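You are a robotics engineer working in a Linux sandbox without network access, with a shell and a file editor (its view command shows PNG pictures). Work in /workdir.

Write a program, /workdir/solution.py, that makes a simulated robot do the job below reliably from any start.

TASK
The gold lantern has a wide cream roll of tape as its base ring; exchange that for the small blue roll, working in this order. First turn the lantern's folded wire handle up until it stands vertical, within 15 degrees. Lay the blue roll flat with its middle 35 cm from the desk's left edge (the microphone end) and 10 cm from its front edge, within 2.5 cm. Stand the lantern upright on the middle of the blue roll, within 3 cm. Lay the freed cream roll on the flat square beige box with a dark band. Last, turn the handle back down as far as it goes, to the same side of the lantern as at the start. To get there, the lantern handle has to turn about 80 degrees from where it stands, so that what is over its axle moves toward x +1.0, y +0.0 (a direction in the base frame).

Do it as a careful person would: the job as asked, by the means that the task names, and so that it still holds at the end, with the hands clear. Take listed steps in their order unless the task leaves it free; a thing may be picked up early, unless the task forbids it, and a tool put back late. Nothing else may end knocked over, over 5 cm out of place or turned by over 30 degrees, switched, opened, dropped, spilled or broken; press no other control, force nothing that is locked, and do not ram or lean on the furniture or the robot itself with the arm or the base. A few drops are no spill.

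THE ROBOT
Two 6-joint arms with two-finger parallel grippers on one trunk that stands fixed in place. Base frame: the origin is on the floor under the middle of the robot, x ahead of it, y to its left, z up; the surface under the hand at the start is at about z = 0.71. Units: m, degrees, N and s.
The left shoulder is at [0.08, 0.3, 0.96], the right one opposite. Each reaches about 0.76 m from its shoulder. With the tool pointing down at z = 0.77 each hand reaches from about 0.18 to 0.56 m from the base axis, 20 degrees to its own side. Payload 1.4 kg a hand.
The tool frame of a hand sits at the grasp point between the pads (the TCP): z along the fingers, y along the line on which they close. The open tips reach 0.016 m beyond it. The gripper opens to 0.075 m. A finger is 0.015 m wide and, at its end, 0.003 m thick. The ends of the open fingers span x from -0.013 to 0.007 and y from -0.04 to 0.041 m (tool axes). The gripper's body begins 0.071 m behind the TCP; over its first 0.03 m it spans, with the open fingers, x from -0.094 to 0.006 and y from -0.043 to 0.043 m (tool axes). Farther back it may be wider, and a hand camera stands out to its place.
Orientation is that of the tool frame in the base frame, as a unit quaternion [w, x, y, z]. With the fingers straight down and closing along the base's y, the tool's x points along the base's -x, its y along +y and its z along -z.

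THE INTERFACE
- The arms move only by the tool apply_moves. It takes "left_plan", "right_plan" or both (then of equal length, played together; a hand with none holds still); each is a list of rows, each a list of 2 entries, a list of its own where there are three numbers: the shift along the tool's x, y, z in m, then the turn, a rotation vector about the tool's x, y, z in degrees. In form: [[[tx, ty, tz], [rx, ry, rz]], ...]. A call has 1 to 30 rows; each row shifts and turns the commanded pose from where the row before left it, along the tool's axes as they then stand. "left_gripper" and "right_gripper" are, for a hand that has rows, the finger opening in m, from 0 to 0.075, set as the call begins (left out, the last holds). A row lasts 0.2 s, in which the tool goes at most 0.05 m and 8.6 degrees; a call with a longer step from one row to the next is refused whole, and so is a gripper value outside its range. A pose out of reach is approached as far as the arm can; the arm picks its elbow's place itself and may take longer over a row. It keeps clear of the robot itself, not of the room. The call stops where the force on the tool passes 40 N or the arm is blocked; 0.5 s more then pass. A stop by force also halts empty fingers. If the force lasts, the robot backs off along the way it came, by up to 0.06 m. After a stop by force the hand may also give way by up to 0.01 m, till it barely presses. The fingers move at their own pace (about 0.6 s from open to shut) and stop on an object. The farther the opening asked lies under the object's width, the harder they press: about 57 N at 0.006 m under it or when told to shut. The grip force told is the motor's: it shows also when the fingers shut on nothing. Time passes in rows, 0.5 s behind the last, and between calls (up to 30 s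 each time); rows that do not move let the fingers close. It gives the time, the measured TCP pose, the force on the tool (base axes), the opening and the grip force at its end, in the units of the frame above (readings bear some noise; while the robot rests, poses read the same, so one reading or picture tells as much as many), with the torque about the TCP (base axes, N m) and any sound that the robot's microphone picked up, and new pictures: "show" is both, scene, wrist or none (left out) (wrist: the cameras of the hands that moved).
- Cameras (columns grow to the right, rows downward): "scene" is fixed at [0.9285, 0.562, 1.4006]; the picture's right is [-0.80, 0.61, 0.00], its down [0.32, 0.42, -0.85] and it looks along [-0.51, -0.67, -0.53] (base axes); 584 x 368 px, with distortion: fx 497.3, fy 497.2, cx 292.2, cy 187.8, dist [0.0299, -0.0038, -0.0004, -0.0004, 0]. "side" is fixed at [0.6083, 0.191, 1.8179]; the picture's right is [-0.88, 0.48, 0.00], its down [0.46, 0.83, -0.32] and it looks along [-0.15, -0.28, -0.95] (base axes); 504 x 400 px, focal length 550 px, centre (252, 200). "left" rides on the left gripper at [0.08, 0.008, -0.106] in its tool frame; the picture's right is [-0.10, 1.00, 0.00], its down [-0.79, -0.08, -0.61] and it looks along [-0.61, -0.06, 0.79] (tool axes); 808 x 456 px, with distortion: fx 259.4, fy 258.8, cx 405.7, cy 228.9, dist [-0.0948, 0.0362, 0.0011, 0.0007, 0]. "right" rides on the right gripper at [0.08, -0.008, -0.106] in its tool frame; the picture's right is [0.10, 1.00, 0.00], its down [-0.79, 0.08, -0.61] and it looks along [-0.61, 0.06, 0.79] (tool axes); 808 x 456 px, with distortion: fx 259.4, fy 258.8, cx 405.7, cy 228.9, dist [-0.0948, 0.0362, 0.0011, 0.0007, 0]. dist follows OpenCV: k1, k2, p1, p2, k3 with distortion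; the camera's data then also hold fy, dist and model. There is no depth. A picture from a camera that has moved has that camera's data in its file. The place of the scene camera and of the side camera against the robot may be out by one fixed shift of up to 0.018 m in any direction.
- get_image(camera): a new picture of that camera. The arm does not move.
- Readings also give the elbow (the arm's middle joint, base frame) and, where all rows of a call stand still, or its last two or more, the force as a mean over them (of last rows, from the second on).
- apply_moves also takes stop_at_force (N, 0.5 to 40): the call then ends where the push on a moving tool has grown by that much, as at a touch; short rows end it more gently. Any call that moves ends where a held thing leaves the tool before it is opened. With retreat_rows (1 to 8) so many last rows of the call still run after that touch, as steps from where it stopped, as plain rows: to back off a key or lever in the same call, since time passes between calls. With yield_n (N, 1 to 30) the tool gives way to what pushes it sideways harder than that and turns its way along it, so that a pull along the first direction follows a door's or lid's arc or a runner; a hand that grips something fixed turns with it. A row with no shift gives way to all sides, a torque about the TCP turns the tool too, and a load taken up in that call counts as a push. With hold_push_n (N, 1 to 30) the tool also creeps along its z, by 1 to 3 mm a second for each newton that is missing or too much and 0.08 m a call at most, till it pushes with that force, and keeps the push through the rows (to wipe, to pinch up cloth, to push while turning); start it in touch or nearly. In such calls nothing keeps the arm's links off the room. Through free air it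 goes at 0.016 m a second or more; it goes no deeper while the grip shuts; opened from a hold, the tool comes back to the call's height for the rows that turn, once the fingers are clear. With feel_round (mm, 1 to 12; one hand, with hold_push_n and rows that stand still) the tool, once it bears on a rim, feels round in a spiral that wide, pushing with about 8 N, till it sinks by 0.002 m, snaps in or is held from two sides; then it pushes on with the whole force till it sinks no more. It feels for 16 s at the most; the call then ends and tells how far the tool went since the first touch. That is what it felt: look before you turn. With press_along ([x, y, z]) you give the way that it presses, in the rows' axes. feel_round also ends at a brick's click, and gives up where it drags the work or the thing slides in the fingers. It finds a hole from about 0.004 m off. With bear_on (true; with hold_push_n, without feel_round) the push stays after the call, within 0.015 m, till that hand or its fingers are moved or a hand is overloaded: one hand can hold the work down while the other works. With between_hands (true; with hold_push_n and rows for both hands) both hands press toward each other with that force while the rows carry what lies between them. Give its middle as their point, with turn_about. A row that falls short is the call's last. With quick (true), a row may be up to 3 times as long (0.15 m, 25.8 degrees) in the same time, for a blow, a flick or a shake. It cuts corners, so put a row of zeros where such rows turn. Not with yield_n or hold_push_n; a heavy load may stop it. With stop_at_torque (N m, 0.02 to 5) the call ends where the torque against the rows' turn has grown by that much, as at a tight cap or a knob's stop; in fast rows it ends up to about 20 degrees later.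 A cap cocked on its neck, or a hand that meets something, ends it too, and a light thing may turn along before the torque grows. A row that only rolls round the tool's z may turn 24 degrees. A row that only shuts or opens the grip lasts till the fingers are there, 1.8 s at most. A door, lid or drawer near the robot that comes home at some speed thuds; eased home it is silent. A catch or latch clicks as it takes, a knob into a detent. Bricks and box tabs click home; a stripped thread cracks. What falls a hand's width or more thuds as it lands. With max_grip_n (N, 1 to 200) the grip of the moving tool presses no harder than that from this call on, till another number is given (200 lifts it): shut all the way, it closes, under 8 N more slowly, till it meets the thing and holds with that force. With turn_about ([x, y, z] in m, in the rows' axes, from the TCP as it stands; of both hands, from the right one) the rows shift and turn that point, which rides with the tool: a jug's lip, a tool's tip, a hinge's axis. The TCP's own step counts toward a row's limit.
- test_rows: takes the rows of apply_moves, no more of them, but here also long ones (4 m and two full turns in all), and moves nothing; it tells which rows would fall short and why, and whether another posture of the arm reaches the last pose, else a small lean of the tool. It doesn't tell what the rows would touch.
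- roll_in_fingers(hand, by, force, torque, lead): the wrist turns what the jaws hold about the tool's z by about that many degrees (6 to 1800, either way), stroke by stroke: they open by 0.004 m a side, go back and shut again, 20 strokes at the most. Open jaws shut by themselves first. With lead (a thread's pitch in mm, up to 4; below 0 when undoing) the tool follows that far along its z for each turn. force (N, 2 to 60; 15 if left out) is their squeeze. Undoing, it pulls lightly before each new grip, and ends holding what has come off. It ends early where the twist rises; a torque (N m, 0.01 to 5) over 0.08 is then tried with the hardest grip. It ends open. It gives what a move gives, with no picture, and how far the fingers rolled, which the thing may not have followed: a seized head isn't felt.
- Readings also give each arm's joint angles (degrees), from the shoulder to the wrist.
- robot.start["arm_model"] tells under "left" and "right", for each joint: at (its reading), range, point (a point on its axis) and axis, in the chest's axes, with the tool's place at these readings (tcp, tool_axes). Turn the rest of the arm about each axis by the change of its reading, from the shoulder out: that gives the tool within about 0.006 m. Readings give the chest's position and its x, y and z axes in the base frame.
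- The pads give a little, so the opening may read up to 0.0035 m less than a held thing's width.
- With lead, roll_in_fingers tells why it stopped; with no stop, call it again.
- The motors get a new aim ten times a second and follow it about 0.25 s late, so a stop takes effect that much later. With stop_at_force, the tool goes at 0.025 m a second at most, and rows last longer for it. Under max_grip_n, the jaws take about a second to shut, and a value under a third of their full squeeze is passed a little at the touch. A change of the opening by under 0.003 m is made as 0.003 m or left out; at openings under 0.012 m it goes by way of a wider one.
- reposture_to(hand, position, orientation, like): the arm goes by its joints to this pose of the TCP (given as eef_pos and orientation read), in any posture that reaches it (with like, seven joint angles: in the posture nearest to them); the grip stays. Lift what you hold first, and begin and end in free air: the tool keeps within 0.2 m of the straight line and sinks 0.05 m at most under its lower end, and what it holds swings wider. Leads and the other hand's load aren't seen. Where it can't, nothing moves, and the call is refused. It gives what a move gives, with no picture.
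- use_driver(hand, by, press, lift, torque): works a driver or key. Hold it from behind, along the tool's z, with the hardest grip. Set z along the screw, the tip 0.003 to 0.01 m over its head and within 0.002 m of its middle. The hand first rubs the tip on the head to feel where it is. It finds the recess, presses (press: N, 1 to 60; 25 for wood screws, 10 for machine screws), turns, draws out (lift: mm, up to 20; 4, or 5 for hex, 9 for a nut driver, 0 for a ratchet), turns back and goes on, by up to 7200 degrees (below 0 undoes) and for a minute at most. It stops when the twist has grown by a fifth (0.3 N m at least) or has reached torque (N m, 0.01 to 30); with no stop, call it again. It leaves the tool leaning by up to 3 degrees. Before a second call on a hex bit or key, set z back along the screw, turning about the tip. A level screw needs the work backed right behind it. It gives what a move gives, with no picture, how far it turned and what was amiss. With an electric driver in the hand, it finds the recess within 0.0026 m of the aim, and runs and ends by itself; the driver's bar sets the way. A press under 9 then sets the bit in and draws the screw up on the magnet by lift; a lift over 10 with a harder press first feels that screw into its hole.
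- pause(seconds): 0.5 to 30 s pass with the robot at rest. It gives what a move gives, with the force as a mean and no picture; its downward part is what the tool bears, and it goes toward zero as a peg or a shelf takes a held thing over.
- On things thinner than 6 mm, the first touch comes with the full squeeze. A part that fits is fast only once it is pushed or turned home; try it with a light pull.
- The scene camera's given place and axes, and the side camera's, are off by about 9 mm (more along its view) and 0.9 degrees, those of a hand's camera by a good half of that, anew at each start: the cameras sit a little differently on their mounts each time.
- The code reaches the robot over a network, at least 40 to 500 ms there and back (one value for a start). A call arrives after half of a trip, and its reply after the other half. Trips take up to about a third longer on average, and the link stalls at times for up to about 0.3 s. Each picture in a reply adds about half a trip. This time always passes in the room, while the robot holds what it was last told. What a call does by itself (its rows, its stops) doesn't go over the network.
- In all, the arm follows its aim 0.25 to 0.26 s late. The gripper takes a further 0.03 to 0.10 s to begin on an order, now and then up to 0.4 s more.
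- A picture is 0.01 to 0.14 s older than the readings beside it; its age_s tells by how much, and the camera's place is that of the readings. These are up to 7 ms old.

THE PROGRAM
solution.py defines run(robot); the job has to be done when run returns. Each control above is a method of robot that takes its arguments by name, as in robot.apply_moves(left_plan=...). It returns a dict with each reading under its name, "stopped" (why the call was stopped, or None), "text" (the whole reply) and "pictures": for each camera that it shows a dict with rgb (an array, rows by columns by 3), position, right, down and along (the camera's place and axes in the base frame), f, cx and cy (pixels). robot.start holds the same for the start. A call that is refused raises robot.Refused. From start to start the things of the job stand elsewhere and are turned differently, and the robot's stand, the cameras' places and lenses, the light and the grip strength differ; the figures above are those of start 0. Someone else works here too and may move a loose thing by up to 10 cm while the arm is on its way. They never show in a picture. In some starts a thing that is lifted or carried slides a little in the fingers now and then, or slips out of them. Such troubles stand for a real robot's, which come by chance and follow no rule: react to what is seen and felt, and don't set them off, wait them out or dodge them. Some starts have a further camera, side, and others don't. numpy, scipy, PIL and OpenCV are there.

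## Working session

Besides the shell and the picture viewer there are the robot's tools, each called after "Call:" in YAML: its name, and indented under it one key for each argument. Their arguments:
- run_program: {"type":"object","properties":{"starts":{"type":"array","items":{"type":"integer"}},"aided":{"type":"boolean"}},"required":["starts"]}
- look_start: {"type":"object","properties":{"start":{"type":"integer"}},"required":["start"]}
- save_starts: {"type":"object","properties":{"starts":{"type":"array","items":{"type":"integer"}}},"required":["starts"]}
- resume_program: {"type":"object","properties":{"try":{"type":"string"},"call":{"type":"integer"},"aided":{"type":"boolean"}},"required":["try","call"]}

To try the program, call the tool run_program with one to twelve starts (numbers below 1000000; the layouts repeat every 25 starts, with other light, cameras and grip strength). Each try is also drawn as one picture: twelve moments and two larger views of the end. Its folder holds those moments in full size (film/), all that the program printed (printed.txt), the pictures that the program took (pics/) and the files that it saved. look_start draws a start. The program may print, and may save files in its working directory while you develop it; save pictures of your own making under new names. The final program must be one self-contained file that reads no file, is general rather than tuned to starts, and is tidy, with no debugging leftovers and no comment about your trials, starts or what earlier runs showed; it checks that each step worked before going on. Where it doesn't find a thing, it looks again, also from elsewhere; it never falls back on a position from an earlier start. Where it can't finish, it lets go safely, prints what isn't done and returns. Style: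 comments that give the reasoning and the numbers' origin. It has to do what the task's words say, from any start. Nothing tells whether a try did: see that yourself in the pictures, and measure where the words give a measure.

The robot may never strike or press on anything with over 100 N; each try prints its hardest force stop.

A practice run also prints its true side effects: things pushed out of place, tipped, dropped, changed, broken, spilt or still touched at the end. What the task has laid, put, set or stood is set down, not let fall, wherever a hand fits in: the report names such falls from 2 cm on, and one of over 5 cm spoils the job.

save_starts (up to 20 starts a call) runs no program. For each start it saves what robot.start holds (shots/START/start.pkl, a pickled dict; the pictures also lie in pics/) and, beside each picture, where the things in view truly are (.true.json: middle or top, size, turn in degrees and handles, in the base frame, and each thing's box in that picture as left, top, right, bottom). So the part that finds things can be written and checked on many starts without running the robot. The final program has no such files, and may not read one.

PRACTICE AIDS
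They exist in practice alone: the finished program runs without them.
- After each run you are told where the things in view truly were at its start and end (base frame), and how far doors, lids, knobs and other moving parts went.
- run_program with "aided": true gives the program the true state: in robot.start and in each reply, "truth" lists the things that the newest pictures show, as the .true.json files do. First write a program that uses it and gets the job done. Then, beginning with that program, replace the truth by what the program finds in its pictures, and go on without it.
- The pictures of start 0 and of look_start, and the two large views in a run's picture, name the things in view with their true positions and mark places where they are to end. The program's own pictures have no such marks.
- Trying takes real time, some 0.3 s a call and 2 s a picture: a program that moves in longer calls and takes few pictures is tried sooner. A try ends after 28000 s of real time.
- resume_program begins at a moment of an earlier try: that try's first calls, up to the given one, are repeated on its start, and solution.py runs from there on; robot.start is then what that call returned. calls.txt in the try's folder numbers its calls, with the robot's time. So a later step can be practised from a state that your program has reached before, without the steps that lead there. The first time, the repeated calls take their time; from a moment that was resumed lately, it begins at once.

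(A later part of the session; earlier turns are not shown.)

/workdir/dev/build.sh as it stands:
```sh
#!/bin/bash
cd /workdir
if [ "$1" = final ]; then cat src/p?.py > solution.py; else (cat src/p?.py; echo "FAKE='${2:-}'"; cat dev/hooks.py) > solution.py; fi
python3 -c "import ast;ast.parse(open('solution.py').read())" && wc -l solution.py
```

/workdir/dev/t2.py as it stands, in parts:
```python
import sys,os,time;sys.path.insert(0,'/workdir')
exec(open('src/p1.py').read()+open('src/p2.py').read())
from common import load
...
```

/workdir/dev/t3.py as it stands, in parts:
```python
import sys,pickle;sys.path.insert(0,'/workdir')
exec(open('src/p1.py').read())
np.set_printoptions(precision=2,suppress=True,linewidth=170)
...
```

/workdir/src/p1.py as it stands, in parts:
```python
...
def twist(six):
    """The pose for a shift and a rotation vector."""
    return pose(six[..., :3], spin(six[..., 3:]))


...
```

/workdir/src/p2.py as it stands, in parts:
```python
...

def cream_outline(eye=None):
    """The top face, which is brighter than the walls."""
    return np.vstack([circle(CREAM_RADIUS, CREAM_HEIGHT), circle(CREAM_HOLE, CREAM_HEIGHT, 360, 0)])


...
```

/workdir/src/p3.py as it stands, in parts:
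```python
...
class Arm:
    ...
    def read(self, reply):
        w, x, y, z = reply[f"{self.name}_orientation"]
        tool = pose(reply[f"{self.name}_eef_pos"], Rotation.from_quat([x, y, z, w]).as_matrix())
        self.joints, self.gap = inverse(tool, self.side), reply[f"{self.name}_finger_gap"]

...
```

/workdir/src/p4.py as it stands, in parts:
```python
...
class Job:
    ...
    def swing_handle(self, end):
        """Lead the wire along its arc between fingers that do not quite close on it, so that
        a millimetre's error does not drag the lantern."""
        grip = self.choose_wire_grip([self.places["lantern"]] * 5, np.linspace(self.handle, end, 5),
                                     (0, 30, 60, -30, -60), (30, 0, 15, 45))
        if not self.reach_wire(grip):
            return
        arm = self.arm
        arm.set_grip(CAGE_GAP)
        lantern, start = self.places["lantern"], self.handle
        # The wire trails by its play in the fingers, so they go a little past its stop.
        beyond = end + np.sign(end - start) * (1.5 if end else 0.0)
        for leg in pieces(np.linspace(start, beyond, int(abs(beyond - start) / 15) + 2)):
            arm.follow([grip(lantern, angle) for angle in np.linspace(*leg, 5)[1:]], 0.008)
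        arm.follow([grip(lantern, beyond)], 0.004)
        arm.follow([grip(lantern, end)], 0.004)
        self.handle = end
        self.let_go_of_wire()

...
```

```bash
cd /workdir && cat src/p3.py; cat dev/hooks.py
```

```text
# ---------------------------------------------------------------- keeping clear
# Obstacles are cylinders, rows of (middle, axis, half length, radius).  The arm is a set
# of balls, rows of (middle, radius).

def rod(start, end, radius):
    start, span = np.array(start), np.subtract(end, start)
    length = np.linalg.norm(span)
    return np.r_[start + span / 2, span / length, length / 2, radius]


def post(foot, height, radius):
    return rod(foot, np.add(foot, height * UP), radius)


def clearances(balls, obstacles):
    """Each ball's distance from the nearest obstacle."""
    balls, obstacles = balls.astype(np.float32), np.array(obstacles, np.float32)
    points, middles, axes = balls[..., :3], obstacles[:, :3], obstacles[:, 3:6]
    along = points @ axes.T - (middles * axes).sum(1)
    square = (points**2).sum(-1)[..., None] - 2 * points @ middles.T + (middles**2).sum(1)
    across = np.sqrt(np.maximum(square - along**2, 0)) - obstacles[:, 7]
    along = abs(along) - obstacles[:, 6]
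    outside = np.hypot(np.maximum(along, 0), np.maximum(across, 0))
    return (outside + np.minimum(np.maximum(along, across), 0)).min(-1) - balls[..., 3]


def bulk(tools, links, gap, cargo=()):
    """Balls that fill the arm: cargo, fingers from their tips back, the gripper's body, its
    motor and camera (in tool axes, after the task's figures), then forearm and wrist."""
    finger = np.array([[-.001, .002, .009, .008], [-.006, .004, -.007, .012],
                       [-.008, .006, -.026, .015], [-.008, .009, -.052, .017],
                       [-.036, .004, -.048, .014]]) + [0, gap / 2, 0, 0]
    hand = np.vstack([*cargo, np.stack([finger, finger * [1, -1, 1, 1]], 1).reshape(-1, 4),
                      [[x, y, -.086, .024] for x in (-.012, -.044, -.076) for y in (-.03, .03)],
                      [[-.044, 0, -.125, .034], [-.044, 0, -.165, .034]],
                      [[.03, 0, -.115, .014], [.085, 0, -.11, .02]]])
    shares = [[.75, .25, 0, 0], [.5, .5, 0, 0], [.25, .75, 0, 0], *np.eye(4)[1:]]
    middles = np.concatenate([place(tools, hand[:, :3]), shares @ links], -2)
    return vector(*np.moveaxis(middles, -1, 0), np.r_[hand[:, 3], [0.036] * 3, [0.042] * 3])


def glide(start, end, count):
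    """Poses along the straight line from start to end, turning evenly."""
    return start @ twist(np.linspace(0, 1, count)[:, None] * between(start, end))


# The beam under the shoulders, in the base frame, as test_rows keeps the hands off it.
TRUNK = [post([0.165 - 3, 0, 0.79], 0.087, 3)]

COMFORT = 0.03      # more room than this is no better
TIGHT = 0.002       # with less room than this a move is not made


# ---------------------------------------------------------------- the arm

class Arm:
    """One arm, moved by where its fingers truly are in the mat's frame.

    What is wrong with the readings is kept in a Kalman filter of 16 numbers: the mat's x, y,
    z and yaw in the base frame, an offset for each joint, and a shift and turn of the hand.
    """

    def __init__(self, robot, name):
        self.robot, self.name, self.side = robot, name, 1 if name == "left" else -1
        self.errors, self.doubt = np.zeros(16), np.zeros((16, 16))
        self.fingers = np.eye(4)    # the true tool, from where the camera's mount would have it
        self.backdrops = []         # pictures of the open fingers, to find that out
        self.picture = None         # the newest
        self.grip, self.weight = OPEN, 0.0
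        self.read(robot.start)
        self.home = self.joints     # where it waits while the other arm works
        self.aim = self.joints - self.sag(self.joints, self.weight)
        self.drag = np.zeros(6)     # from -1 to 1, the way each joint last moved
        self.mount = (np.linalg.inv(forward(self.joints, self.side)[0])
                      @ given_pose(robot.start["pictures"][name]))

    def assume_mat(self, corner):
        """Start the filter.  The spreads are those of a rough find and of the task's text."""
        self.errors = np.r_[corner[:2], 0, corner[2], np.zeros(12)]
        self.doubt = np.diag([0.03, 0.03, 0.003, 3, 1, 1, 1, 2.5, 2, 2,
                              0.005, 0.004, 0.008, 0.5, 0.5, 0.5])**2

    def read(self, reply):
        w, x, y, z = reply[f"{self.name}_orientation"]
        tool = pose(reply[f"{self.name}_eef_pos"], Rotation.from_quat([x, y, z, w]).as_matrix())
        self.joints, self.gap = inverse(tool, self.side), reply[f"{self.name}_finger_gap"]

    def base(self, errors):
        """The robot's base in the mat's frame."""
        return np.linalg.inv(pose(errors[:3] + DESK_HEIGHT * UP, turn("Z", errors[3])))

    def hand(self, errors):
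        """The tool's pose as the camera's told place on it has it."""
        return (self.base(errors) @ forward(self.joints + errors[4:10], self.side)[0]
                @ twist(errors[10:]))

    @property
    def tool(self):
        return self.hand(self.errors) @ self.fingers

    def joints_for(self, tools):
        """What the joints read when the fingers are truly at these poses."""
        flange = np.linalg.inv(twist(self.errors[10:]) @ self.fingers)
        in_base = np.linalg.inv(self.base(self.errors)) @ tools @ flange
        return inverse(in_base, self.side) - self.errors[4:10]

    def sag(self, joints, weight):
        """How far the joints hang from their aim, with this weight in the hand."""
        if not weight:
            return SAG
        nudged = joints[..., None, :] + np.vstack([np.zeros(6), np.eye(6)])
        heights = forward(nudged, self.side)[0][..., 2, 3]
        levers = (heights[..., :1] - heights[..., 1:]) / np.radians(1)
        return SAG + weight * levers * GIVE

    # Seeing.

    def look(self):
        """Take a picture and tell from the mat in it where the camera is."""
        picture = self.photograph()
        picture.mat_support = self.fit_mat(picture)
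        return picture

    def find_mat(self):
        """Seek the mat anywhere ahead, for several guesses of the camera's error, and fit the
        likeliest places.  Starts the filter from the best, and tells whether it is the mat:
        that bears out about 100 pieces of the outline or more, and other things under 60."""
        self.assume_mat(np.zeros(3))
        picture, outline = self.photograph(), mat_outline()
        told, middle = picture.camera, np.array([MAT_DEPTH / 2, -MAT_WIDTH / 2, 0])
        scores = -1
        for tip in vector(*grid((-4, 0, 4), (-4, 0, 4), 0)):
            picture.camera = pose(told[:3, 3], spin(tip) @ told[:3, :3])
            tipped, places = picture.search(picture.light, outline - middle, (0.25, 1.0, -0.7, 0.5),
                                            np.arange(-75, 76, 3), 0.01)
            scores = np.maximum(scores, tipped)
        peaks = scores == maximum_filter(scores, 7)
        fits = []
        for x, y, yaw in places[peaks][np.argsort(-scores[peaks])[:8]]:
            self.assume_mat(np.r_[([x, y, 0] - turn("Z", yaw) @ middle)[:2], yaw])
            fits.append((self.fit_mat(picture), self.errors, self.doubt))
        seen, self.errors, self.doubt = max(fits, key=lambda fit: fit[0])
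        picture.camera = self.hand(self.errors) @ self.mount
        return seen > 80

    def fit_mat(self, picture):
        """Correct the filter by the mat's outline; gives how many pieces are borne out."""
        outline = mat_outline()
        return self.measure(picture, picture.light, lambda _: outline)[1].sum()

    def photograph(self):
        """A new picture, with the gripper itself blanked out."""
        data = self.robot.get_image(camera=self.name)["pictures"][self.name]
        picture = self.picture = Picture(data, self.hand(self.errors) @ self.mount)
        if self.gap > OPEN - 0.002:
            self.backdrops.append(picture.light.copy())
        inside = self.gap / 2 - 0.002
        finger = np.array([[.009, inside, .02], [.009, inside + .008, .02], [-.002, inside, .02],
                           [.011, inside + .028, -.055], [-.085, inside, -.068],
                           [.011, inside, -.075]])
        body = np.array([[x, y, z] for x in (.012, -.09) for y in (-.06, .06)
                         for z in (-.066, -.12)])
        for part in (finger, finger * [1, -1, 1], body):
            picture.hide(place(self.tool, part))
        return picture

    def measure(self, picture, channel, outline, spread=(), reach=40, least=0.0):
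        """Fit outline(unknowns) and the camera's pose to the newest picture.  The unknowns are
        expected at 0 +- spread.  Gives them and the support of the pieces in view; the filter
        learns from the fit if the mean support is at least `least`."""
        hand = self.hand(self.errors)
        slopes = np.transpose([between(hand, self.hand(self.errors + 1e-3 * unit)) / 1e-3
                               for unit in np.eye(16)])
        root = np.linalg.cholesky(slopes @ self.doubt @ slopes.T)
        modes = self.doubt @ np.linalg.solve(root, slopes).T    # the six that move the camera

        def pixels(x):
            camera = self.hand(self.errors + modes @ x[:6]) @ self.mount
            return picture.pixels(outline(x[6:] * spread), camera)

        x, doubt, support = fit_edges(channel, pixels, np.zeros(6 + len(spread)), reach)
        support = np.r_[support, np.zeros(5)]   # so that a few pieces in view prove nothing
        if support.mean() >= least:
            self.errors = self.errors + modes @ x[:6]
            self.doubt = self.doubt - modes @ (np.eye(6) - doubt[:6, :6]) @ modes.T
            picture.camera = self.hand(self.errors) @ self.mount
        return x[6:] * spread, support

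    def find_fingers(self):
        """The camera sits up to 17 mm off its told place on the gripper.  The mean of several
        pictures blurs all but the fingers, whose outline then gives the true place."""
        image, outline = np.mean(self.backdrops, 0), finger_outline()
        spread = np.array([0.004, 0.004, 0.008, 0.4, 0.4, 0.4])     # most along its view

        def pixels(x):
            return self.picture.pixels(outline, self.mount @ twist(x * spread))

        fits = [fit_edges(image, pixels, fit_edges(image, pixels, first, 45)[0], 20)
                for first in np.random.default_rng(0).normal(size=(6, 6))]
        x, _, support = max(fits, key=lambda fit: fit[2].sum())
        self.fingers = self.mount @ np.linalg.inv(self.mount @ twist(x * spread))
        return support.mean()

    # Planning.

    def room(self, tools, obstacles, gap, cargo=(), weight=0.0):
        """The least clearance at each pose.  A degree from a joint's end counts as 3 mm."""
        joints = self.joints_for(tools)
        aims = joints - self.sag(joints, weight)
        slack = 0.003 * np.minimum(aims - JOINT_LOW, JOINT_HIGH - aims).min(-1)
        # Near full stretch, a few millimetres use up many degrees of the elbow.
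        bend = np.radians(np.maximum(aims[..., 2] - ELBOW_BEND, 0))
        slack = np.minimum(slack, (UPPER_ARM + FOREARM) * (1 - np.cos(bend / 2)))
        # The robot guards its trunk by the aims, wherever the arm truly is.
        trunk = clearances(bulk(*forward(aims, self.side), gap), TRUNK).min(-1)
        links = place(self.base(self.errors), forward(joints + self.errors[4:10], self.side)[1])
        balls = bulk(tools, links, gap, cargo)
        before, over = DESK_FRONT - 0.003 - balls[..., 0], balls[..., 2] - MAT_TOP
        over_desk = np.where((before > 0) & (over > 0), np.hypot(before, over),
                             np.maximum(before, over)) - balls[..., 3]
        over_desk[..., :len(cargo) + 6] += COMFORT    # fingers and cargo have their work there
        things = np.minimum(over_desk, clearances(balls, obstacles)).min(-1)
        return np.minimum.reduce([slack, trunk, things])

    def at_home(self):
        """The tool's pose there, and the arm as obstacles."""
        flange, links = forward(self.home + self.errors[4:10], self.side)
        base = self.base(self.errors)
        tool, links = base @ flange @ twist(self.errors[10:]) @ self.fingers, place(base, links)
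        hand = place(tool, np.array([[-.02, 0, .02], [-.04, 0, -.17], [.1, 0, -.11]]))
        return tool, [rod(links[0], links[1], 0.045), rod(links[1], links[3], 0.06),
                      rod(hand[0], hand[1], 0.07), rod(hand[1], hand[2], 0.03)]

    def route(self, goal, obstacles, gap, cargo=()):
        """A clear way to the goal, and its least room: the straight line, bent by three sine
        waves that a cross-entropy search picks.  Cargo stays level, low and over the desk,
        so that it comes to no harm if it slips."""
        straight = glide(self.tool, goal, 32)
        waves = np.sin(np.pi * np.linspace(0, 1, 32)[:, None] * [1, 2, 3])
        freedom = [.06, .06, .004, 0, 0, 25] if len(cargo) else [.06, .06, .08, 15, 15, 20]
        spread, centre = np.outer([1, 0.5, 0.3], freedom), np.zeros((3, 6))
        random, bends = np.random.default_rng(0), np.zeros((1, 3, 6))
        for round_ in range(14):
            offsets = waves @ bends
            offsets[..., 2] = np.maximum(offsets[..., 2], 0)
            ways = pose(straight[:, :3, 3] + offsets[..., :3],
                        spin(offsets[..., 3:]) @ straight[:, :3, :3])
            room = self.room(ways, obstacles, gap, cargo, self.weight)
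            if len(cargo):
                depth = place(ways, np.mean(cargo, 0)[None, :3])[..., 0, 0]
                room = np.minimum(room, depth)
            lack = np.maximum(COMFORT - room, 0) / COMFORT
            jumps = abs(np.diff(self.joints_for(ways), axis=1)).max((1, 2))
            cost = ((lack**3).mean(1) + (lack**3).max(1) + np.maximum(jumps - 12, 0)
                    + 0.004 * ((bends / np.maximum(freedom, 0.001))**2).sum((1, 2)))
            order = np.argsort(cost)
            way, least = ways[order[0]], room[order[0]]
            if round_ == 0 and least.min() >= min(least[0], least[-1], COMFORT) - 0.002 > TIGHT:
                break
            if round_:
                centre = bends[order[:12]].mean(0)
                spread = 0.6 * bends[order[:12]].std(0) + 0.4 * spread
            bends = np.vstack([bends[order[:1]], centre + spread * random.normal(size=(100, 3, 6))])
        return way, least

    # Moving.

    def send(self, rows, **options):
        reply = self.robot.apply_moves(**{f"{self.name}_plan": rows,
                                          f"{self.name}_gripper": self.grip}, **options)
        before = self.joints
        self.read(reply)
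        # Play and flex make the hand's error drift as the joints move.
        drift = min(abs(self.joints - before).max() / 20, 1) + 0.02
        self.doubt[10:, 10:] += drift * np.diag([0.0015] * 3 + [0.3] * 3)**2
        return reply

    def follow(self, tools, step=0.03, weight=None):
        """Move through these poses, at most `step` a row.  With a weight given, the aim takes
        it up on the way.  Tells whether the call ran to its end."""
        joints = np.vstack([self.joints, self.joints_for(np.array(tools))])
        changes, drags = np.diff(joints, axis=0), [self.drag]
        for change in changes:
            drags.append(np.clip(drags[-1] + change / 0.7, -1, 1))
        # What sag and friction do not explain lasts over a short move, and fades in a long one.
        rest = self.joints - self.aim - self.sag(self.joints, self.weight) + FRICTION * self.drag
        kept = np.interp(np.r_[0, np.cumsum(abs(changes).max(1))], [0, 10], [1, 0.3])
        self.weight, self.drag = self.weight if weight is None else weight, drags[-1]
        aims = joints - self.sag(joints, self.weight) + FRICTION * drags - np.outer(kept, rest)
        return self.steer(aims[1:], step)

    def steer(self, aims, step):
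        """Lead the joints' aim through these angles.  Rows shift the aim, not the tool."""
        low = JOINT_LOW - [0, 0, 4, 0, 0, 0]    # the elbow sags, so its aim lies nearer to straight
        aims = np.vstack([self.aim, np.clip(aims, low, JOINT_HIGH - 0.5)])
        poses = forward(aims, self.side)[0]
        moves = np.array([between(*pair) for pair in zip(poses, poses[1:])])
        # A row of 0.03 m may turn by 6 degrees; both are well within the robot's limits.
        lengths = np.maximum(np.linalg.norm(moves[:, :3], axis=1) / step,
                             np.linalg.norm(moves[:, 3:], axis=1) / (200 * step))
        marks = np.r_[0, np.cumsum(lengths + 1e-6)]
        even = np.linspace(0, marks[-1], int(marks[-1] * 1.1) + 2)
        aims = vector(*(np.interp(even, marks, column) for column in aims.T))
        poses = forward(aims, self.side)[0]
        rows = [between(*pair).reshape(2, 3).tolist() for pair in zip(poses, poses[1:])]
        for first in range(0, len(rows), 30):
            reply = self.send(rows[first:first + 30])
            self.aim = aims[min(first + 30, len(rows))]
            if reply["stopped"] or "out of reach" in reply["text"]:
                self.aim = self.joints - self.sag(self.joints, self.weight)
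                return False
        return True

    def move(self, goal, step=0.012, within=0.002, weight=None):
        """Go straight to a pose, then take out what the joints' friction has left."""
        for _ in range(3):
            if not self.follow(glide(self.tool, goal, 6)[1:], step, weight):
                return False
            if np.linalg.norm(between(self.tool, goal)[:3]) < within:
                break
        return True

    def set_down(self, goal):
        """Lower a load that should touch at this pose, in steps of 4 mm until the hand stays
        behind.  The arm is so soft that each such step presses with about a newton."""
        heights = [np.inf, np.inf, np.inf, self.tool[2, 3] - goal[2, 3]]
        while len(heights) < 20 and self.follow([raised(goal, heights[-1] - 0.004)], 0.004):
            heights.append(self.tool[2, 3] - goal[2, 3])
            steps = 2 if heights[-1] < 0.006 else 3     # early on, it may just be friction
            if max(heights[-1 - steps:]) - heights[-1] < 0.003:
                break

    def set_grip(self, opening):
        if self.weight:     # first stop pulling, or the hand would jump as it lets go
            self.weight, self.drag = 0.0, np.zeros(6)
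            self.steer([self.joints - SAG], 0.004)
        self.grip = opening
        self.send([[[0, 0, 0], [0, 0, 0]]] * 4)




# ======== dev hooks ========
import pickle,traceback,time,functools
np.set_printoptions(precision=3,suppress=True,linewidth=220)
class D: txt=[];pics=[];T={};M=None;moves=[];depth=0;calls=0;time=0;job=None
def say(*a): D.txt.append('  '*D.depth+' '.join(str(x) for x in a))
def tomat(p): return turn('Z',D.M[2]).T@(np.array(p,float)-[D.M[0],D.M[1],.71])
NAMES={'blue':'insulating tape','cream':'masking tape','box':'sealed box of bass strings','lantern':'table lantern'}
HALF={'blue':.0095,'cream':.0125,'box':.007,'lantern':.067}
def mm(v): return '['+' '.join(str(int(round(x*1e3))) for x in v)+']'
def state():
    if not D.T: return ''
    return ' '.join(f"{k[:2]}{mm(tomat(D.T[n]['centre'])-[0,0,HALF[k]])}"+(f"t{D.T[n].get('tilt')}" if D.T[n].get('tilt') else '') for k,n in NAMES.items() if n in D.T)+f" yaw{D.T['table lantern']['yaw']+90-D.M[2]:.0f} h{D.T['lantern handle']['now']}"
def note(r):
    for t in r.get('truth') or []:
        o=D.T.get(t['name']);D.T[t['name']]=t
        if o and D.M is not None:
            if 'now' in t and t['name']!='lantern handle' and abs(o['now']-t['now'])>.15: say('!! turned',t['name'],o['now'],t['now'],'call',D.calls)
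            if t['name'] not in('lantern dial','lantern handle') and 'centre' in t:
                d=np.subtract(t['centre'],o['centre'])
                if np.linalg.norm(d)>.004 and (D.job.arm.grip>0 or t['name'] not in NAMES.values() or 'box' in t['name']): say('!! moved',t['name'],mm(turn('Z',D.M[2]).T@d),'call',D.calls)
class Spy:
    def __init__(s,r):
        s.r=r;s.start=r.start;s.Refused=r.Refused;note(r.start)
        if D.T:
            L=D.T['table lantern'];yaw=L['yaw']+90
            D.M=np.r_[(np.r_[L['centre'][:2],0]-turn('Z',yaw)@[.108,-.128,0])[:2],yaw]
    def __getattr__(s,n):
        def f(**k):
            r=getattr(s.r,n)(**k);note(r);D.calls+=1;D.last=r;D.time=r.get('time_s',D.time)
            if r.get('stopped') or 'short' in r['text']: say('!!',D.calls,r.get('stopped'),[l for l in r['text'].split('\n') if 'short' in l])
            for l in r['text'].split('\n'):
                if 'sound' in l or 'heard' in l: say('!!',l)
            return r
        return f
def wrap(cls,name,after=None,head=False):
    f=getattr(cls,name)
    @functools.wraps(f)
    def g(s,*a,**k):
        if head: say(f'>{name}',*[x for x in a if isinstance(x,(str,int,float))],f'#{D.calls} t{D.time}');D.depth+=1
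        t=time.process_time()
        try: r=f(s,*a,**k)
        finally:
            if head: D.depth-=1
        D.cpu=time.process_time()-t
        if after: after(s,r,*a,**k)
        return r
    setattr(cls,name,g)
def a_photo(s,r):
    d=dict(D.last['pictures'][s.name]);j=D.job
    D.pics.append(dict(arm=s.name,data=d,joints=s.joints.copy(),gap=s.gap,errors=s.errors.copy(),doubt=s.doubt.copy(),fingers=s.fingers.copy(),mount=s.mount,T=dict(D.T),places=dict(j.places),handle=j.handle,call=D.calls,stack=[f.name for f in traceback.extract_stack() if f.name not in('g','a_photo','run','<module>')][-4:]));D.before=s.tool
def a_look(s,r):
    D.pics[-1]['camera']=r.camera;b=between(D.before,s.tool)
    say(f'pic{len(D.pics)-1} {s.name[0]} mat {r.mat_support:.0f} jump{mm(b[:3])}{b[3:].round(1)} tcp{mm(s.tool[:3,3])} q{s.joints.round()}')
def err(s,name):
    n=NAMES[name]
    if n not in D.T: return mm(s.at(name))
    c=place(s.places[name],np.array([[0,0,HALF[name]]]))[0]
    return mm(s.at(name))+' err'+mm(c-tomat(D.T[n]['centre']))
def a_spot(s,r,name,*a,**k):
    if name!='lantern' or not r: say('spot',name,bool(r),f'{D.score:.2f} sup {D.sup:.2f}'+(f' wire {D.hscore:.2f}' if name=='lantern' else ''),err(s,name) if r else '')
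def a_track(s,r,*a):
    if not r: say('track FAIL',np.round(D.sups,2));return
    R=s.places['lantern'][:3,:3];T=D.T
    say('lantern',err(s,'lantern'),f'tilt {np.degrees(np.arccos(min(1,R[2,2]))):.1f} yaw {np.degrees(np.arctan2(R[1,0],R[0,0])):.1f} h {s.handle:.1f} sup',np.round(D.sups,2),f'{D.score:.2f}/{D.hscore:.2f}',f"true t{T['table lantern']['tilt']} y{T['table lantern']['yaw']+90-D.M[2]:.0f} h{T['lantern handle']['now']}" if T else '')
def a_meas(s,r,*a,**k): D.sup=r[1].mean();q=r[1];D.sups=(q[:30].mean(),q[30:60].mean(),q[60:].mean()) if len(q)>60 else 0
def a_send(s,r,*a,**k): pass
def a_follow(s,r,tools,*a,**k):
    if s.grip==CAGE_GAP and len(tools)==1 and D.T and D.T['lantern handle']['now']>60: say('fold t',D.T['table lantern']['tilt'],'h',D.T['lantern handle']['now'],'miss',mm(s.tool[:3,3]-tools[-1][:3,3]),between(tools[-1],s.tool)[3:].round(1))
    D.moves.append((s.name,s.aim.copy(),s.joints.copy(),s.weight,bool(r),D.calls,s.grip,s.joints_for(np.array(tools))));D.z=getattr(D,'z',[])+[s.tool[2,3]];D.miss=getattr(D,'miss',[])+[np.linalg.norm(between(s.tool,tools[-1])[:3])]
def a_move(s,r,goal,*a,**k): say('move',mm(goal[:3,3]),'miss',mm(D.miss[-5:]),'' if r else 'STOPPED');D.miss=[]
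def a_route(s,r,goal,*a): say('route to',mm(goal[:3,3]),'room',mm(r[1][[0,r[1].argmin(),-1]]),'dev',mm([np.linalg.norm(r[0][:,:3,3]-np.linspace(r[0][0,:3,3],goal[:3,3],len(r[0])),axis=1).max()]),f'cpu {D.cpu:.1f}')
def a_fing(s,r): b=between(np.eye(4),s.fingers);say('fingers',len(s.backdrops),round(r,2),mm(b[:3]),b[3:].round(1))
def a_grip(s,r,o): say('grip',o,'gap',s.gap,state())
def a_down(s,r,*a): say('down',mm(D.z[-10:]),'goal',mm([a[0][2,3]]),state())
def a_end(s,r,*a,**k): say('=',getattr(s,'choice',None) and np.round(s.choice,3),state())
_bp=best_place;_sh=search_handle;D.score=D.hscore=D.sup=0
def best_place(*a): r=_bp(*a);D.score=r[1];return r
def search_handle(*a): r=_sh(*a);D.hscore=r.max();return r
for n,f in[('photograph',a_photo),('look',a_look),('measure',a_meas),('follow',a_follow),('move',a_move),('route',a_route),('find_fingers',a_fing),('set_grip',a_grip),('set_down',a_down)]: wrap(Arm,n,f)
wrap(Job,'spot_roll',a_spot);wrap(Job,'spot_box',lambda s,r,*a:a_spot(s,r,'box'));wrap(Job,'spot_lantern',lambda s,r,*a:a_spot(s,r,'lantern'));wrap(Job,'track_lantern',a_track)
wrap(Job,'__init__',lambda s,r,robot:setattr(D,'job',s))
for n in('find',): wrap(Job,n,None,True)
for n in('survey','swing_handle','move_roll','move_lantern','go_home'):
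    if hasattr(Job,n): wrap(Job,n,a_end,True)
wrap(Arm,'find_mat',lambda s,r:say('mat',r,s.errors[:4],D.M))
wrap(Job,'get_clear',a_end,True)
FAKE=globals().get('FAKE')
if FAKE=='lantern':
    _fo=Arm.follow
    def _f(s,tools,*a,**k):
        if s.weight and len(tools)>20 and not getattr(D,'faked',0):
            D.faked=1;fr=.15+.8*np.random.default_rng(int(s.robot.start['pictures']['left']['rgb'].sum())).random()
            _fo(s,tools[:int(len(tools)*fr)],*a,**k);s.grip=.02;t=s.tool
            _fo(s,[backed(t,.045)],.044,0.0);s.grip=0;_fo(s,[raised(backed(t,.02),.01)],.01);say('!! faked',round(fr,2),state());return False
        return _fo(s,tools,*a,**k)
    Arm.follow=_f
if FAKE.startswith('blue'):
    _lb=Job.lay_blue;_bm=Job.blue_has_moved
    def _l(s):
        _lb(s)
        if not getattr(D,'faked',0):
            D.faked=1;k=s.places['blue'];s.move_roll('blue',s.goal+[-.035,.085,0] if FAKE=='blue2' else s.goal+[-.03,-.04,0]);s.places['blue']=k;say('!! faked',state());D.skip=FAKE=='blue2'
    def _b(s):
        if D.skip: D.skip=0;return False
        return _bm(s)
    Job.lay_blue=_l;Job.blue_has_moved=_b
_run=run
_print=print
def print(*a): _print(*a);say('!!',*a)
def run(robot):
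    try: _run(Spy(robot))
    except BaseException as e:
        say(traceback.format_exc());print('EXC',repr(e))
    finally:
        say('END',state(),'left_edge',D.job.left_edge,'calls',D.calls,'pics',len(D.pics),'cpu',round(time.process_time()))
        open('log.txt','w').write('\n'.join(D.txt)+'\n')
        for p in D.pics: p['data']['rgb']=cv2.imencode('.png',p['data']['rgb'])[1]
        pickle.dump(dict(pics=D.pics,moves=D.moves,M=D.M,start=robot.start),open('log.pkl','wb'))
```

```bash
cd /workdir && python3 - <<'E'
import re
p='src/p4.py';s=open(p).read()
s=s.replace("(1.5 if end else 0.0)","(2.3 if end else 0.0)");open(p,'w').write(s)
p='src/p1.py'
for p in('src/p1.py','src/p2.py'):
    s=open(p).read();s=s.replace("def cream_outline(eye=None):","def cream_outline():");open(p,'w').write(s)
p='src/p3.py';s=open(p).read()
s=s.replace("""        x, _, support = max(fits, key=lambda fit: fit[2].sum())
        self.fingers = self.mount @ np.linalg.inv(self.mount @ twist(x * spread))
        return support.mean()
""","""        x = max(fits, key=lambda fit: fit[2].sum())[0]
        self.fingers = self.mount @ np.linalg.inv(self.mount @ twist(x * spread))
""");open(p,'w').write(s)
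p='dev/hooks.py';s=open(p).read();s=s.replace("len(s.backdrops),round(r,2),","len(s.backdrops),");open(p,'w').write(s)
E
grep -n "cream_outline(" src/*.py; dev/build.sh final; diff solution.py dev/final_v1.py; cp solution.py dev/final_v2.py; md5sum solution.py; python3 -m pyflakes solution.py 2>&1 | head
```

```text
src/p2.py:50:def cream_outline():
src/p4.py:190:                            else (picture.light, cream_outline()))
1327 solution.py
203c203
< def cream_outline():
---
> def cream_outline(eye=None):
605c605
<         x = max(fits, key=lambda fit: fit[2].sum())[0]
---
>         x, _, support = max(fits, key=lambda fit: fit[2].sum())
606a607
>         return support.mean()
1104c1105
<         beyond = end + np.sign(end - start) * (2.3 if end else 0.0)
---
>         beyond = end + np.sign(end - start) * (1.5 if end else 0.0)
d265545f51b1ba1f79676aba029fff51  solution.py
python3.13: No module named pyflakes
```

Call:
run_program:
  starts: [218,219,220,221,222,223,224,225,226,227,228,229]

```text
start 218: the program ran to its end; ended at 286 s after 139 calls; force stops 0; side effects: none; picture: runs/023_start218/film.png
truly, at the start (base frame, m): lantern handle middle [0.358, -0.12, 0.787], turned to 80.0 degrees (shut -80.0, open 80.0); insulating tape middle [0.39, -0.389, 0.722], turned 133.0 degrees; desk left side top [0.47, 0.12, 0.71], turned -90.0 degrees; table lantern middle [0.45, -0.12, 0.805], turned -90.0 degrees; masking tape middle [0.45, -0.12, 0.725], turned -90.0 degrees; sealed box of bass strings middle [0.595, -0.398, 0.72], turned 174.0 degrees; microphone mute button middle [0.471, 0.241, 0.893], slid to -0.0 (shut 0.0, open 0.002); microphone middle [0.464, 0.224, 0.86], turned to -0.0 degrees (shut -10.0, open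 45.0); microphone arm middle [0.485, 0.346, 0.813], turned to 0.0 degrees (shut -50.0, open 15.0); microphone forearm middle [0.556, 0.34, 0.884], turned to -0.0 degrees (shut -40.0, open 60.0); lantern dial middle [0.45, -0.12, 0.876], turned to 120.0 degrees (shut 0.0, open 180.0); felt desk mat middle [0.513, -0.342, 0.711], turned -90.0 degrees; headset middle [0.55, 0.485, 0.801], turned -90.0 degrees; small monitor middle [0.728, -0.318, 0.846], turned to -0.0 degrees (shut 0.0, open 20.0); palm pad middle [0.429, -0.59, 0.72]; thumb ball middle [0.547, -0.569, 0.74], turned to -0.0 degrees (shut 0.0, open 360.0)
truly, at the end (base frame, m): lantern handle middle [0.351, 0.048, 0.778], turned to 80.0 degrees (shut -80.0, open 80.0); insulating tape middle [0.439, 0.084, 0.719], turned -175.0 degrees; desk left side top [0.47, 0.12, 0.71], turned -90.0 degrees; table lantern middle [0.436, 0.082, 0.796], turned -68.0 degrees; masking tape middle [0.598, -0.396, 0.739], turned -92.0 degrees; sealed box of bass strings middle [0.595, -0.398, 0.72], turned 174.0 degrees; microphone mute button middle [0.471, 0.241, 0.893], slid to -0.0 (shut 0.0, open 0.002); microphone arm middle [0.485, 0.346, 0.813], turned to 0.0 degrees (shut -50.0, open 15.0); microphone forearm middle [0.556, 0.34, 0.884], turned to -0.0 degrees (shut -40.0, open 60.0); microphone middle [0.464, 0.224, 0.86], turned to -0.0 degrees (shut -10.0, open 45.0); lantern dial middle [0.436, 0.082, 0.867], turned to 120.0 degrees (shut 0.0, open 180.0); headset middle [0.55, 0.485, 0.801], turned -90.0 degrees; felt desk mat middle [0.513, -0.342, 0.711], turned -90.0 degrees; small monitor middle [0.728, -0.318, 0.846], turned to -0.0 degrees (shut 0.0, open 20.0)
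truly, parts that move: lantern handle turns from -80 (shut) to 80 (open) degrees: 80 at the start, 1.4 to 80 on the way, 80 at the end; microphone mute button slides from 0 (shut) to 2 (open) mm: -0 at the start, -0 to -0 on the way, -0 at the end; microphone turns from -10 (shut) to 45 (open) degrees: -0 at the start, -0 to -0 on the way, -0 at the end; microphone arm turns from -50 (shut) to 15 (open) degrees: 0 at the start, 0 to 0 on the way, 0 at the end; microphone forearm turns from -40 (shut) to 60 (open) degrees: -0 at the start, -0 to -0 on the way, -0 at the end; lantern dial turns from 0 (shut) to 180 (open) degrees: 120 at the start, 120 to 120 on the way, 120 at the end; small monitor turns from 0 (shut) to 20 (open) degrees: -0 at the start, -0 to -0 on the way, -0 at the end; thumb ball turns from 0 (shut) to 360 (open) degrees: -0 at the start, -0 to -0 on the way, -0 at the end

start 219: the program ran to its end; ended at 240 s after 139 calls; force stops 0; side effects: none; picture: runs/023_start219/film.png
truly, at the start (base frame, m): lantern handle middle [0.358, -0.12, 0.787], turned to 80.0 degrees (shut -80.0, open 80.0); insulating tape middle [0.419, -0.398, 0.722], turned 99.0 degrees; desk left side top [0.47, 0.12, 0.71], turned -90.0 degrees; table lantern middle [0.45, -0.12, 0.805], turned -90.0 degrees; masking tape middle [0.45, -0.12, 0.725], turned -90.0 degrees; sealed box of bass strings middle [0.585, -0.302, 0.72], turned 33.0 degrees; microphone mute button middle [0.471, 0.241, 0.893], slid to -0.0 (shut 0.0, open 0.002); microphone middle [0.464, 0.224, 0.86], turned to -0.0 degrees (shut -10.0, open 45.0); microphone arm middle [0.485, 0.346, 0.813], turned to 0.0 degrees (shut -50.0, open 15.0); microphone forearm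 middle [0.556, 0.34, 0.884], turned to -0.0 degrees (shut -40.0, open 60.0); lantern dial middle [0.45, -0.12, 0.876], turned to 120.0 degrees (shut 0.0, open 180.0); felt desk mat middle [0.513, -0.342, 0.711], turned -90.0 degrees; headset middle [0.55, 0.485, 0.801], turned -90.0 degrees; small monitor middle [0.728, -0.318, 0.846], turned to -0.0 degrees (shut 0.0, open 20.0); palm pad middle [0.429, -0.59, 0.72]; thumb ball middle [0.547, -0.569, 0.74], turned to -0.0 degrees (shut 0.0, open 360.0)
truly, at the end (base frame, m): lantern handle middle [0.352, 0.051, 0.778], turned to 80.0 degrees (shut -80.0, open 80.0); insulating tape middle [0.441, 0.081, 0.719], turned 150.0 degrees; desk left side top [0.47, 0.12, 0.71], turned -90.0 degrees; table lantern middle [0.439, 0.081, 0.796], turned -71.0 degrees; masking tape middle [0.588, -0.299, 0.739], turned -92.0 degrees; sealed box of bass strings middle [0.585, -0.302, 0.72], turned 33.0 degrees; microphone mute button middle [0.471, 0.241, 0.893], slid to -0.0 (shut 0.0, open 0.002); microphone arm middle [0.485, 0.346, 0.813], turned to 0.0 degrees (shut -50.0, open 15.0); microphone forearm middle [0.556, 0.34, 0.884], turned to -0.0 degrees (shut -40.0, open 60.0); microphone middle [0.464, 0.224, 0.86], turned to -0.0 degrees (shut -10.0, open 45.0); lantern dial middle [0.439, 0.081, 0.867], turned to 120.0 degrees (shut 0.0, open 180.0); headset middle [0.55, 0.485, 0.801], turned -90.0 degrees; felt desk mat middle [0.513, -0.342, 0.711], turned -90.0 degrees; small monitor middle [0.728, -0.318, 0.846], turned to -0.0 degrees (shut 0.0, open 20.0)
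truly, parts that move: lantern handle turns from -80 (shut) to 80 (open) degrees: 80 at the start, -0.3 to 80 on the way, 80 at the end; microphone mute button slides from 0 (shut) to 2 (open) mm: -0 at the start, -0 to -0 on the way, -0 at the end; microphone turns from -10 (shut) to 45 (open) degrees: -0 at the start, -0 to -0 on the way, -0 at the end; microphone arm turns from -50 (shut) to 15 (open) degrees: 0 at the start, 0 to 0 on the way, 0 at the end; microphone forearm turns from -40 (shut) to 60 (open) degrees: -0 at the start, -0 to -0 on the way, -0 at the end; lantern dial turns from 0 (shut) to 180 (open) degrees: 120 at the start, 120 to 120 on the way, 120 at the end; small monitor turns from 0 (shut) to 20 (open) degrees: -0 at the start, -0 to -0 on the way, -0 at the end; thumb ball turns from 0 (shut) to 360 (open) degrees: -0 at the start, -0 to -0 on the way, -0 at the end

start 220: the program ran to its end; ended at 243 s after 140 calls; force stops 0; side effects: none; picture: runs/023_start220/film.png
truly, at the start (base frame, m): lantern handle middle [0.358, -0.17, 0.787], turned to 80.0 degrees (shut -80.0, open 80.0); insulating tape middle [0.474, -0.422, 0.722], turned -146.0 degrees; desk left side top [0.47, 0.07, 0.71], turned -90.0 degrees; table lantern middle [0.45, -0.17, 0.805], turned -90.0 degrees; masking tape middle [0.45, -0.17, 0.725], turned -90.0 degrees; sealed box of bass strings middle [0.602, -0.383, 0.72], turned 82.0 degrees; microphone arm middle [0.485, 0.296, 0.813], turned to 0.0 degrees (shut -50.0, open 15.0); microphone mute button middle [0.471, 0.191, 0.893], slid to -0.0 (shut 0.0, open 0.002); lantern dial middle [0.45, -0.17, 0.876], turned to 120.0 degrees (shut 0.0, open 180.0); microphone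 middle [0.464, 0.174, 0.86], turned to -0.0 degrees (shut -10.0, open 45.0); microphone forearm middle [0.556, 0.29, 0.884], turned to -0.0 degrees (shut -40.0, open 60.0); felt desk mat middle [0.513, -0.392, 0.711], turned -90.0 degrees; headset middle [0.55, 0.435, 0.801], turned -90.0 degrees; small monitor middle [0.728, -0.368, 0.846], turned to -0.0 degrees (shut 0.0, open 20.0); brown phone middle [0.707, -0.109, 0.828], turned 1.0 degrees; steel tumbler middle [0.661, 0.056, 0.796], turned -90.0 degrees
truly, at the end (base frame, m): lantern handle middle [0.354, -0.006, 0.778], turned to 80.0 degrees (shut -80.0, open 80.0); insulating tape middle [0.443, 0.032, 0.719], turned -85.0 degrees; desk left side top [0.47, 0.07, 0.71], turned -90.0 degrees; table lantern middle [0.44, 0.027, 0.796], turned -69.0 degrees; masking tape middle [0.603, -0.38, 0.739], turned -92.0 degrees; sealed box of bass strings middle [0.602, -0.383, 0.72], turned 82.0 degrees; lantern dial middle [0.44, 0.027, 0.867], turned to 120.0 degrees (shut 0.0, open 180.0); microphone arm middle [0.485, 0.296, 0.813], turned to 0.0 degrees (shut -50.0, open 15.0); microphone mute button middle [0.471, 0.191, 0.893], slid to -0.0 (shut 0.0, open 0.002); microphone forearm middle [0.556, 0.29, 0.884], turned to -0.0 degrees (shut -40.0, open 60.0); microphone middle [0.464, 0.174, 0.86], turned to -0.0 degrees (shut -10.0, open 45.0); headset middle [0.55, 0.435, 0.801], turned -90.0 degrees; felt desk mat middle [0.513, -0.392, 0.711], turned -90.0 degrees; brown phone middle [0.707, -0.109, 0.828], turned 1.0 degrees
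truly, parts that move: lantern handle turns from -80 (shut) to 80 (open) degrees: 80 at the start, -0.3 to 80 on the way, 80 at the end; microphone arm turns from -50 (shut) to 15 (open) degrees: 0 at the start, 0 to 0 on the way, 0 at the end; microphone mute button slides from 0 (shut) to 2 (open) mm: -0 at the start, -0 to -0 on the way, -0 at the end; lantern dial turns from 0 (shut) to 180 (open) degrees: 120 at the start, 120 to 120 on the way, 120 at the end; microphone turns from -10 (shut) to 45 (open) degrees: -0 at the start, -0 to -0 on the way, -0 at the end; microphone forearm turns from -40 (shut) to 60 (open) degrees: -0 at the start, -0 to -0 on the way, -0 at the end; small monitor turns from 0 (shut) to 20 (open) degrees: -0 at the start, -0 to -0 on the way, -0 at the end; thumb ball turns from 0 (shut) to 360 (open) degrees: -0 at the start, -0 to -0 on the way, -0 at the end

start 221: the program ran to its end; ended at 246 s after 146 calls; force stops 0; side effects: none; picture: runs/023_start221/film.png
truly, at the start (base frame, m): lantern handle middle [0.408, -0.17, 0.787], turned to 80.0 degrees (shut -80.0, open 80.0); insulating tape middle [0.487, -0.388, 0.722], turned -24.0 degrees; desk left side top [0.52, 0.07, 0.71], turned -90.0 degrees; table lantern middle [0.5, -0.17, 0.805], turned -90.0 degrees; masking tape middle [0.5, -0.17, 0.725], turned -90.0 degrees; sealed box of bass strings middle [0.643, -0.343, 0.72], turned -75.0 degrees; microphone arm middle [0.535, 0.296, 0.813], turned to 0.0 degrees (shut -50.0, open 15.0); microphone mute button middle [0.521, 0.191, 0.893], slid to -0.0 (shut 0.0, open 0.002); lantern dial middle [0.5, -0.17, 0.876], turned to 120.0 degrees (shut 0.0, open 180.0); microphone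 middle [0.514, 0.174, 0.86], turned to -0.0 degrees (shut -10.0, open 45.0); microphone forearm middle [0.606, 0.29, 0.884], turned to -0.0 degrees (shut -40.0, open 60.0); felt desk mat middle [0.563, -0.392, 0.711], turned -90.0 degrees; headset middle [0.6, 0.435, 0.801], turned -90.0 degrees; palm pad middle [0.479, -0.64, 0.72]; small monitor middle [0.778, -0.368, 0.846], turned to -0.0 degrees (shut 0.0, open 20.0); thumb ball middle [0.597, -0.619, 0.74], turned to -0.0 degrees (shut 0.0, open 360.0)
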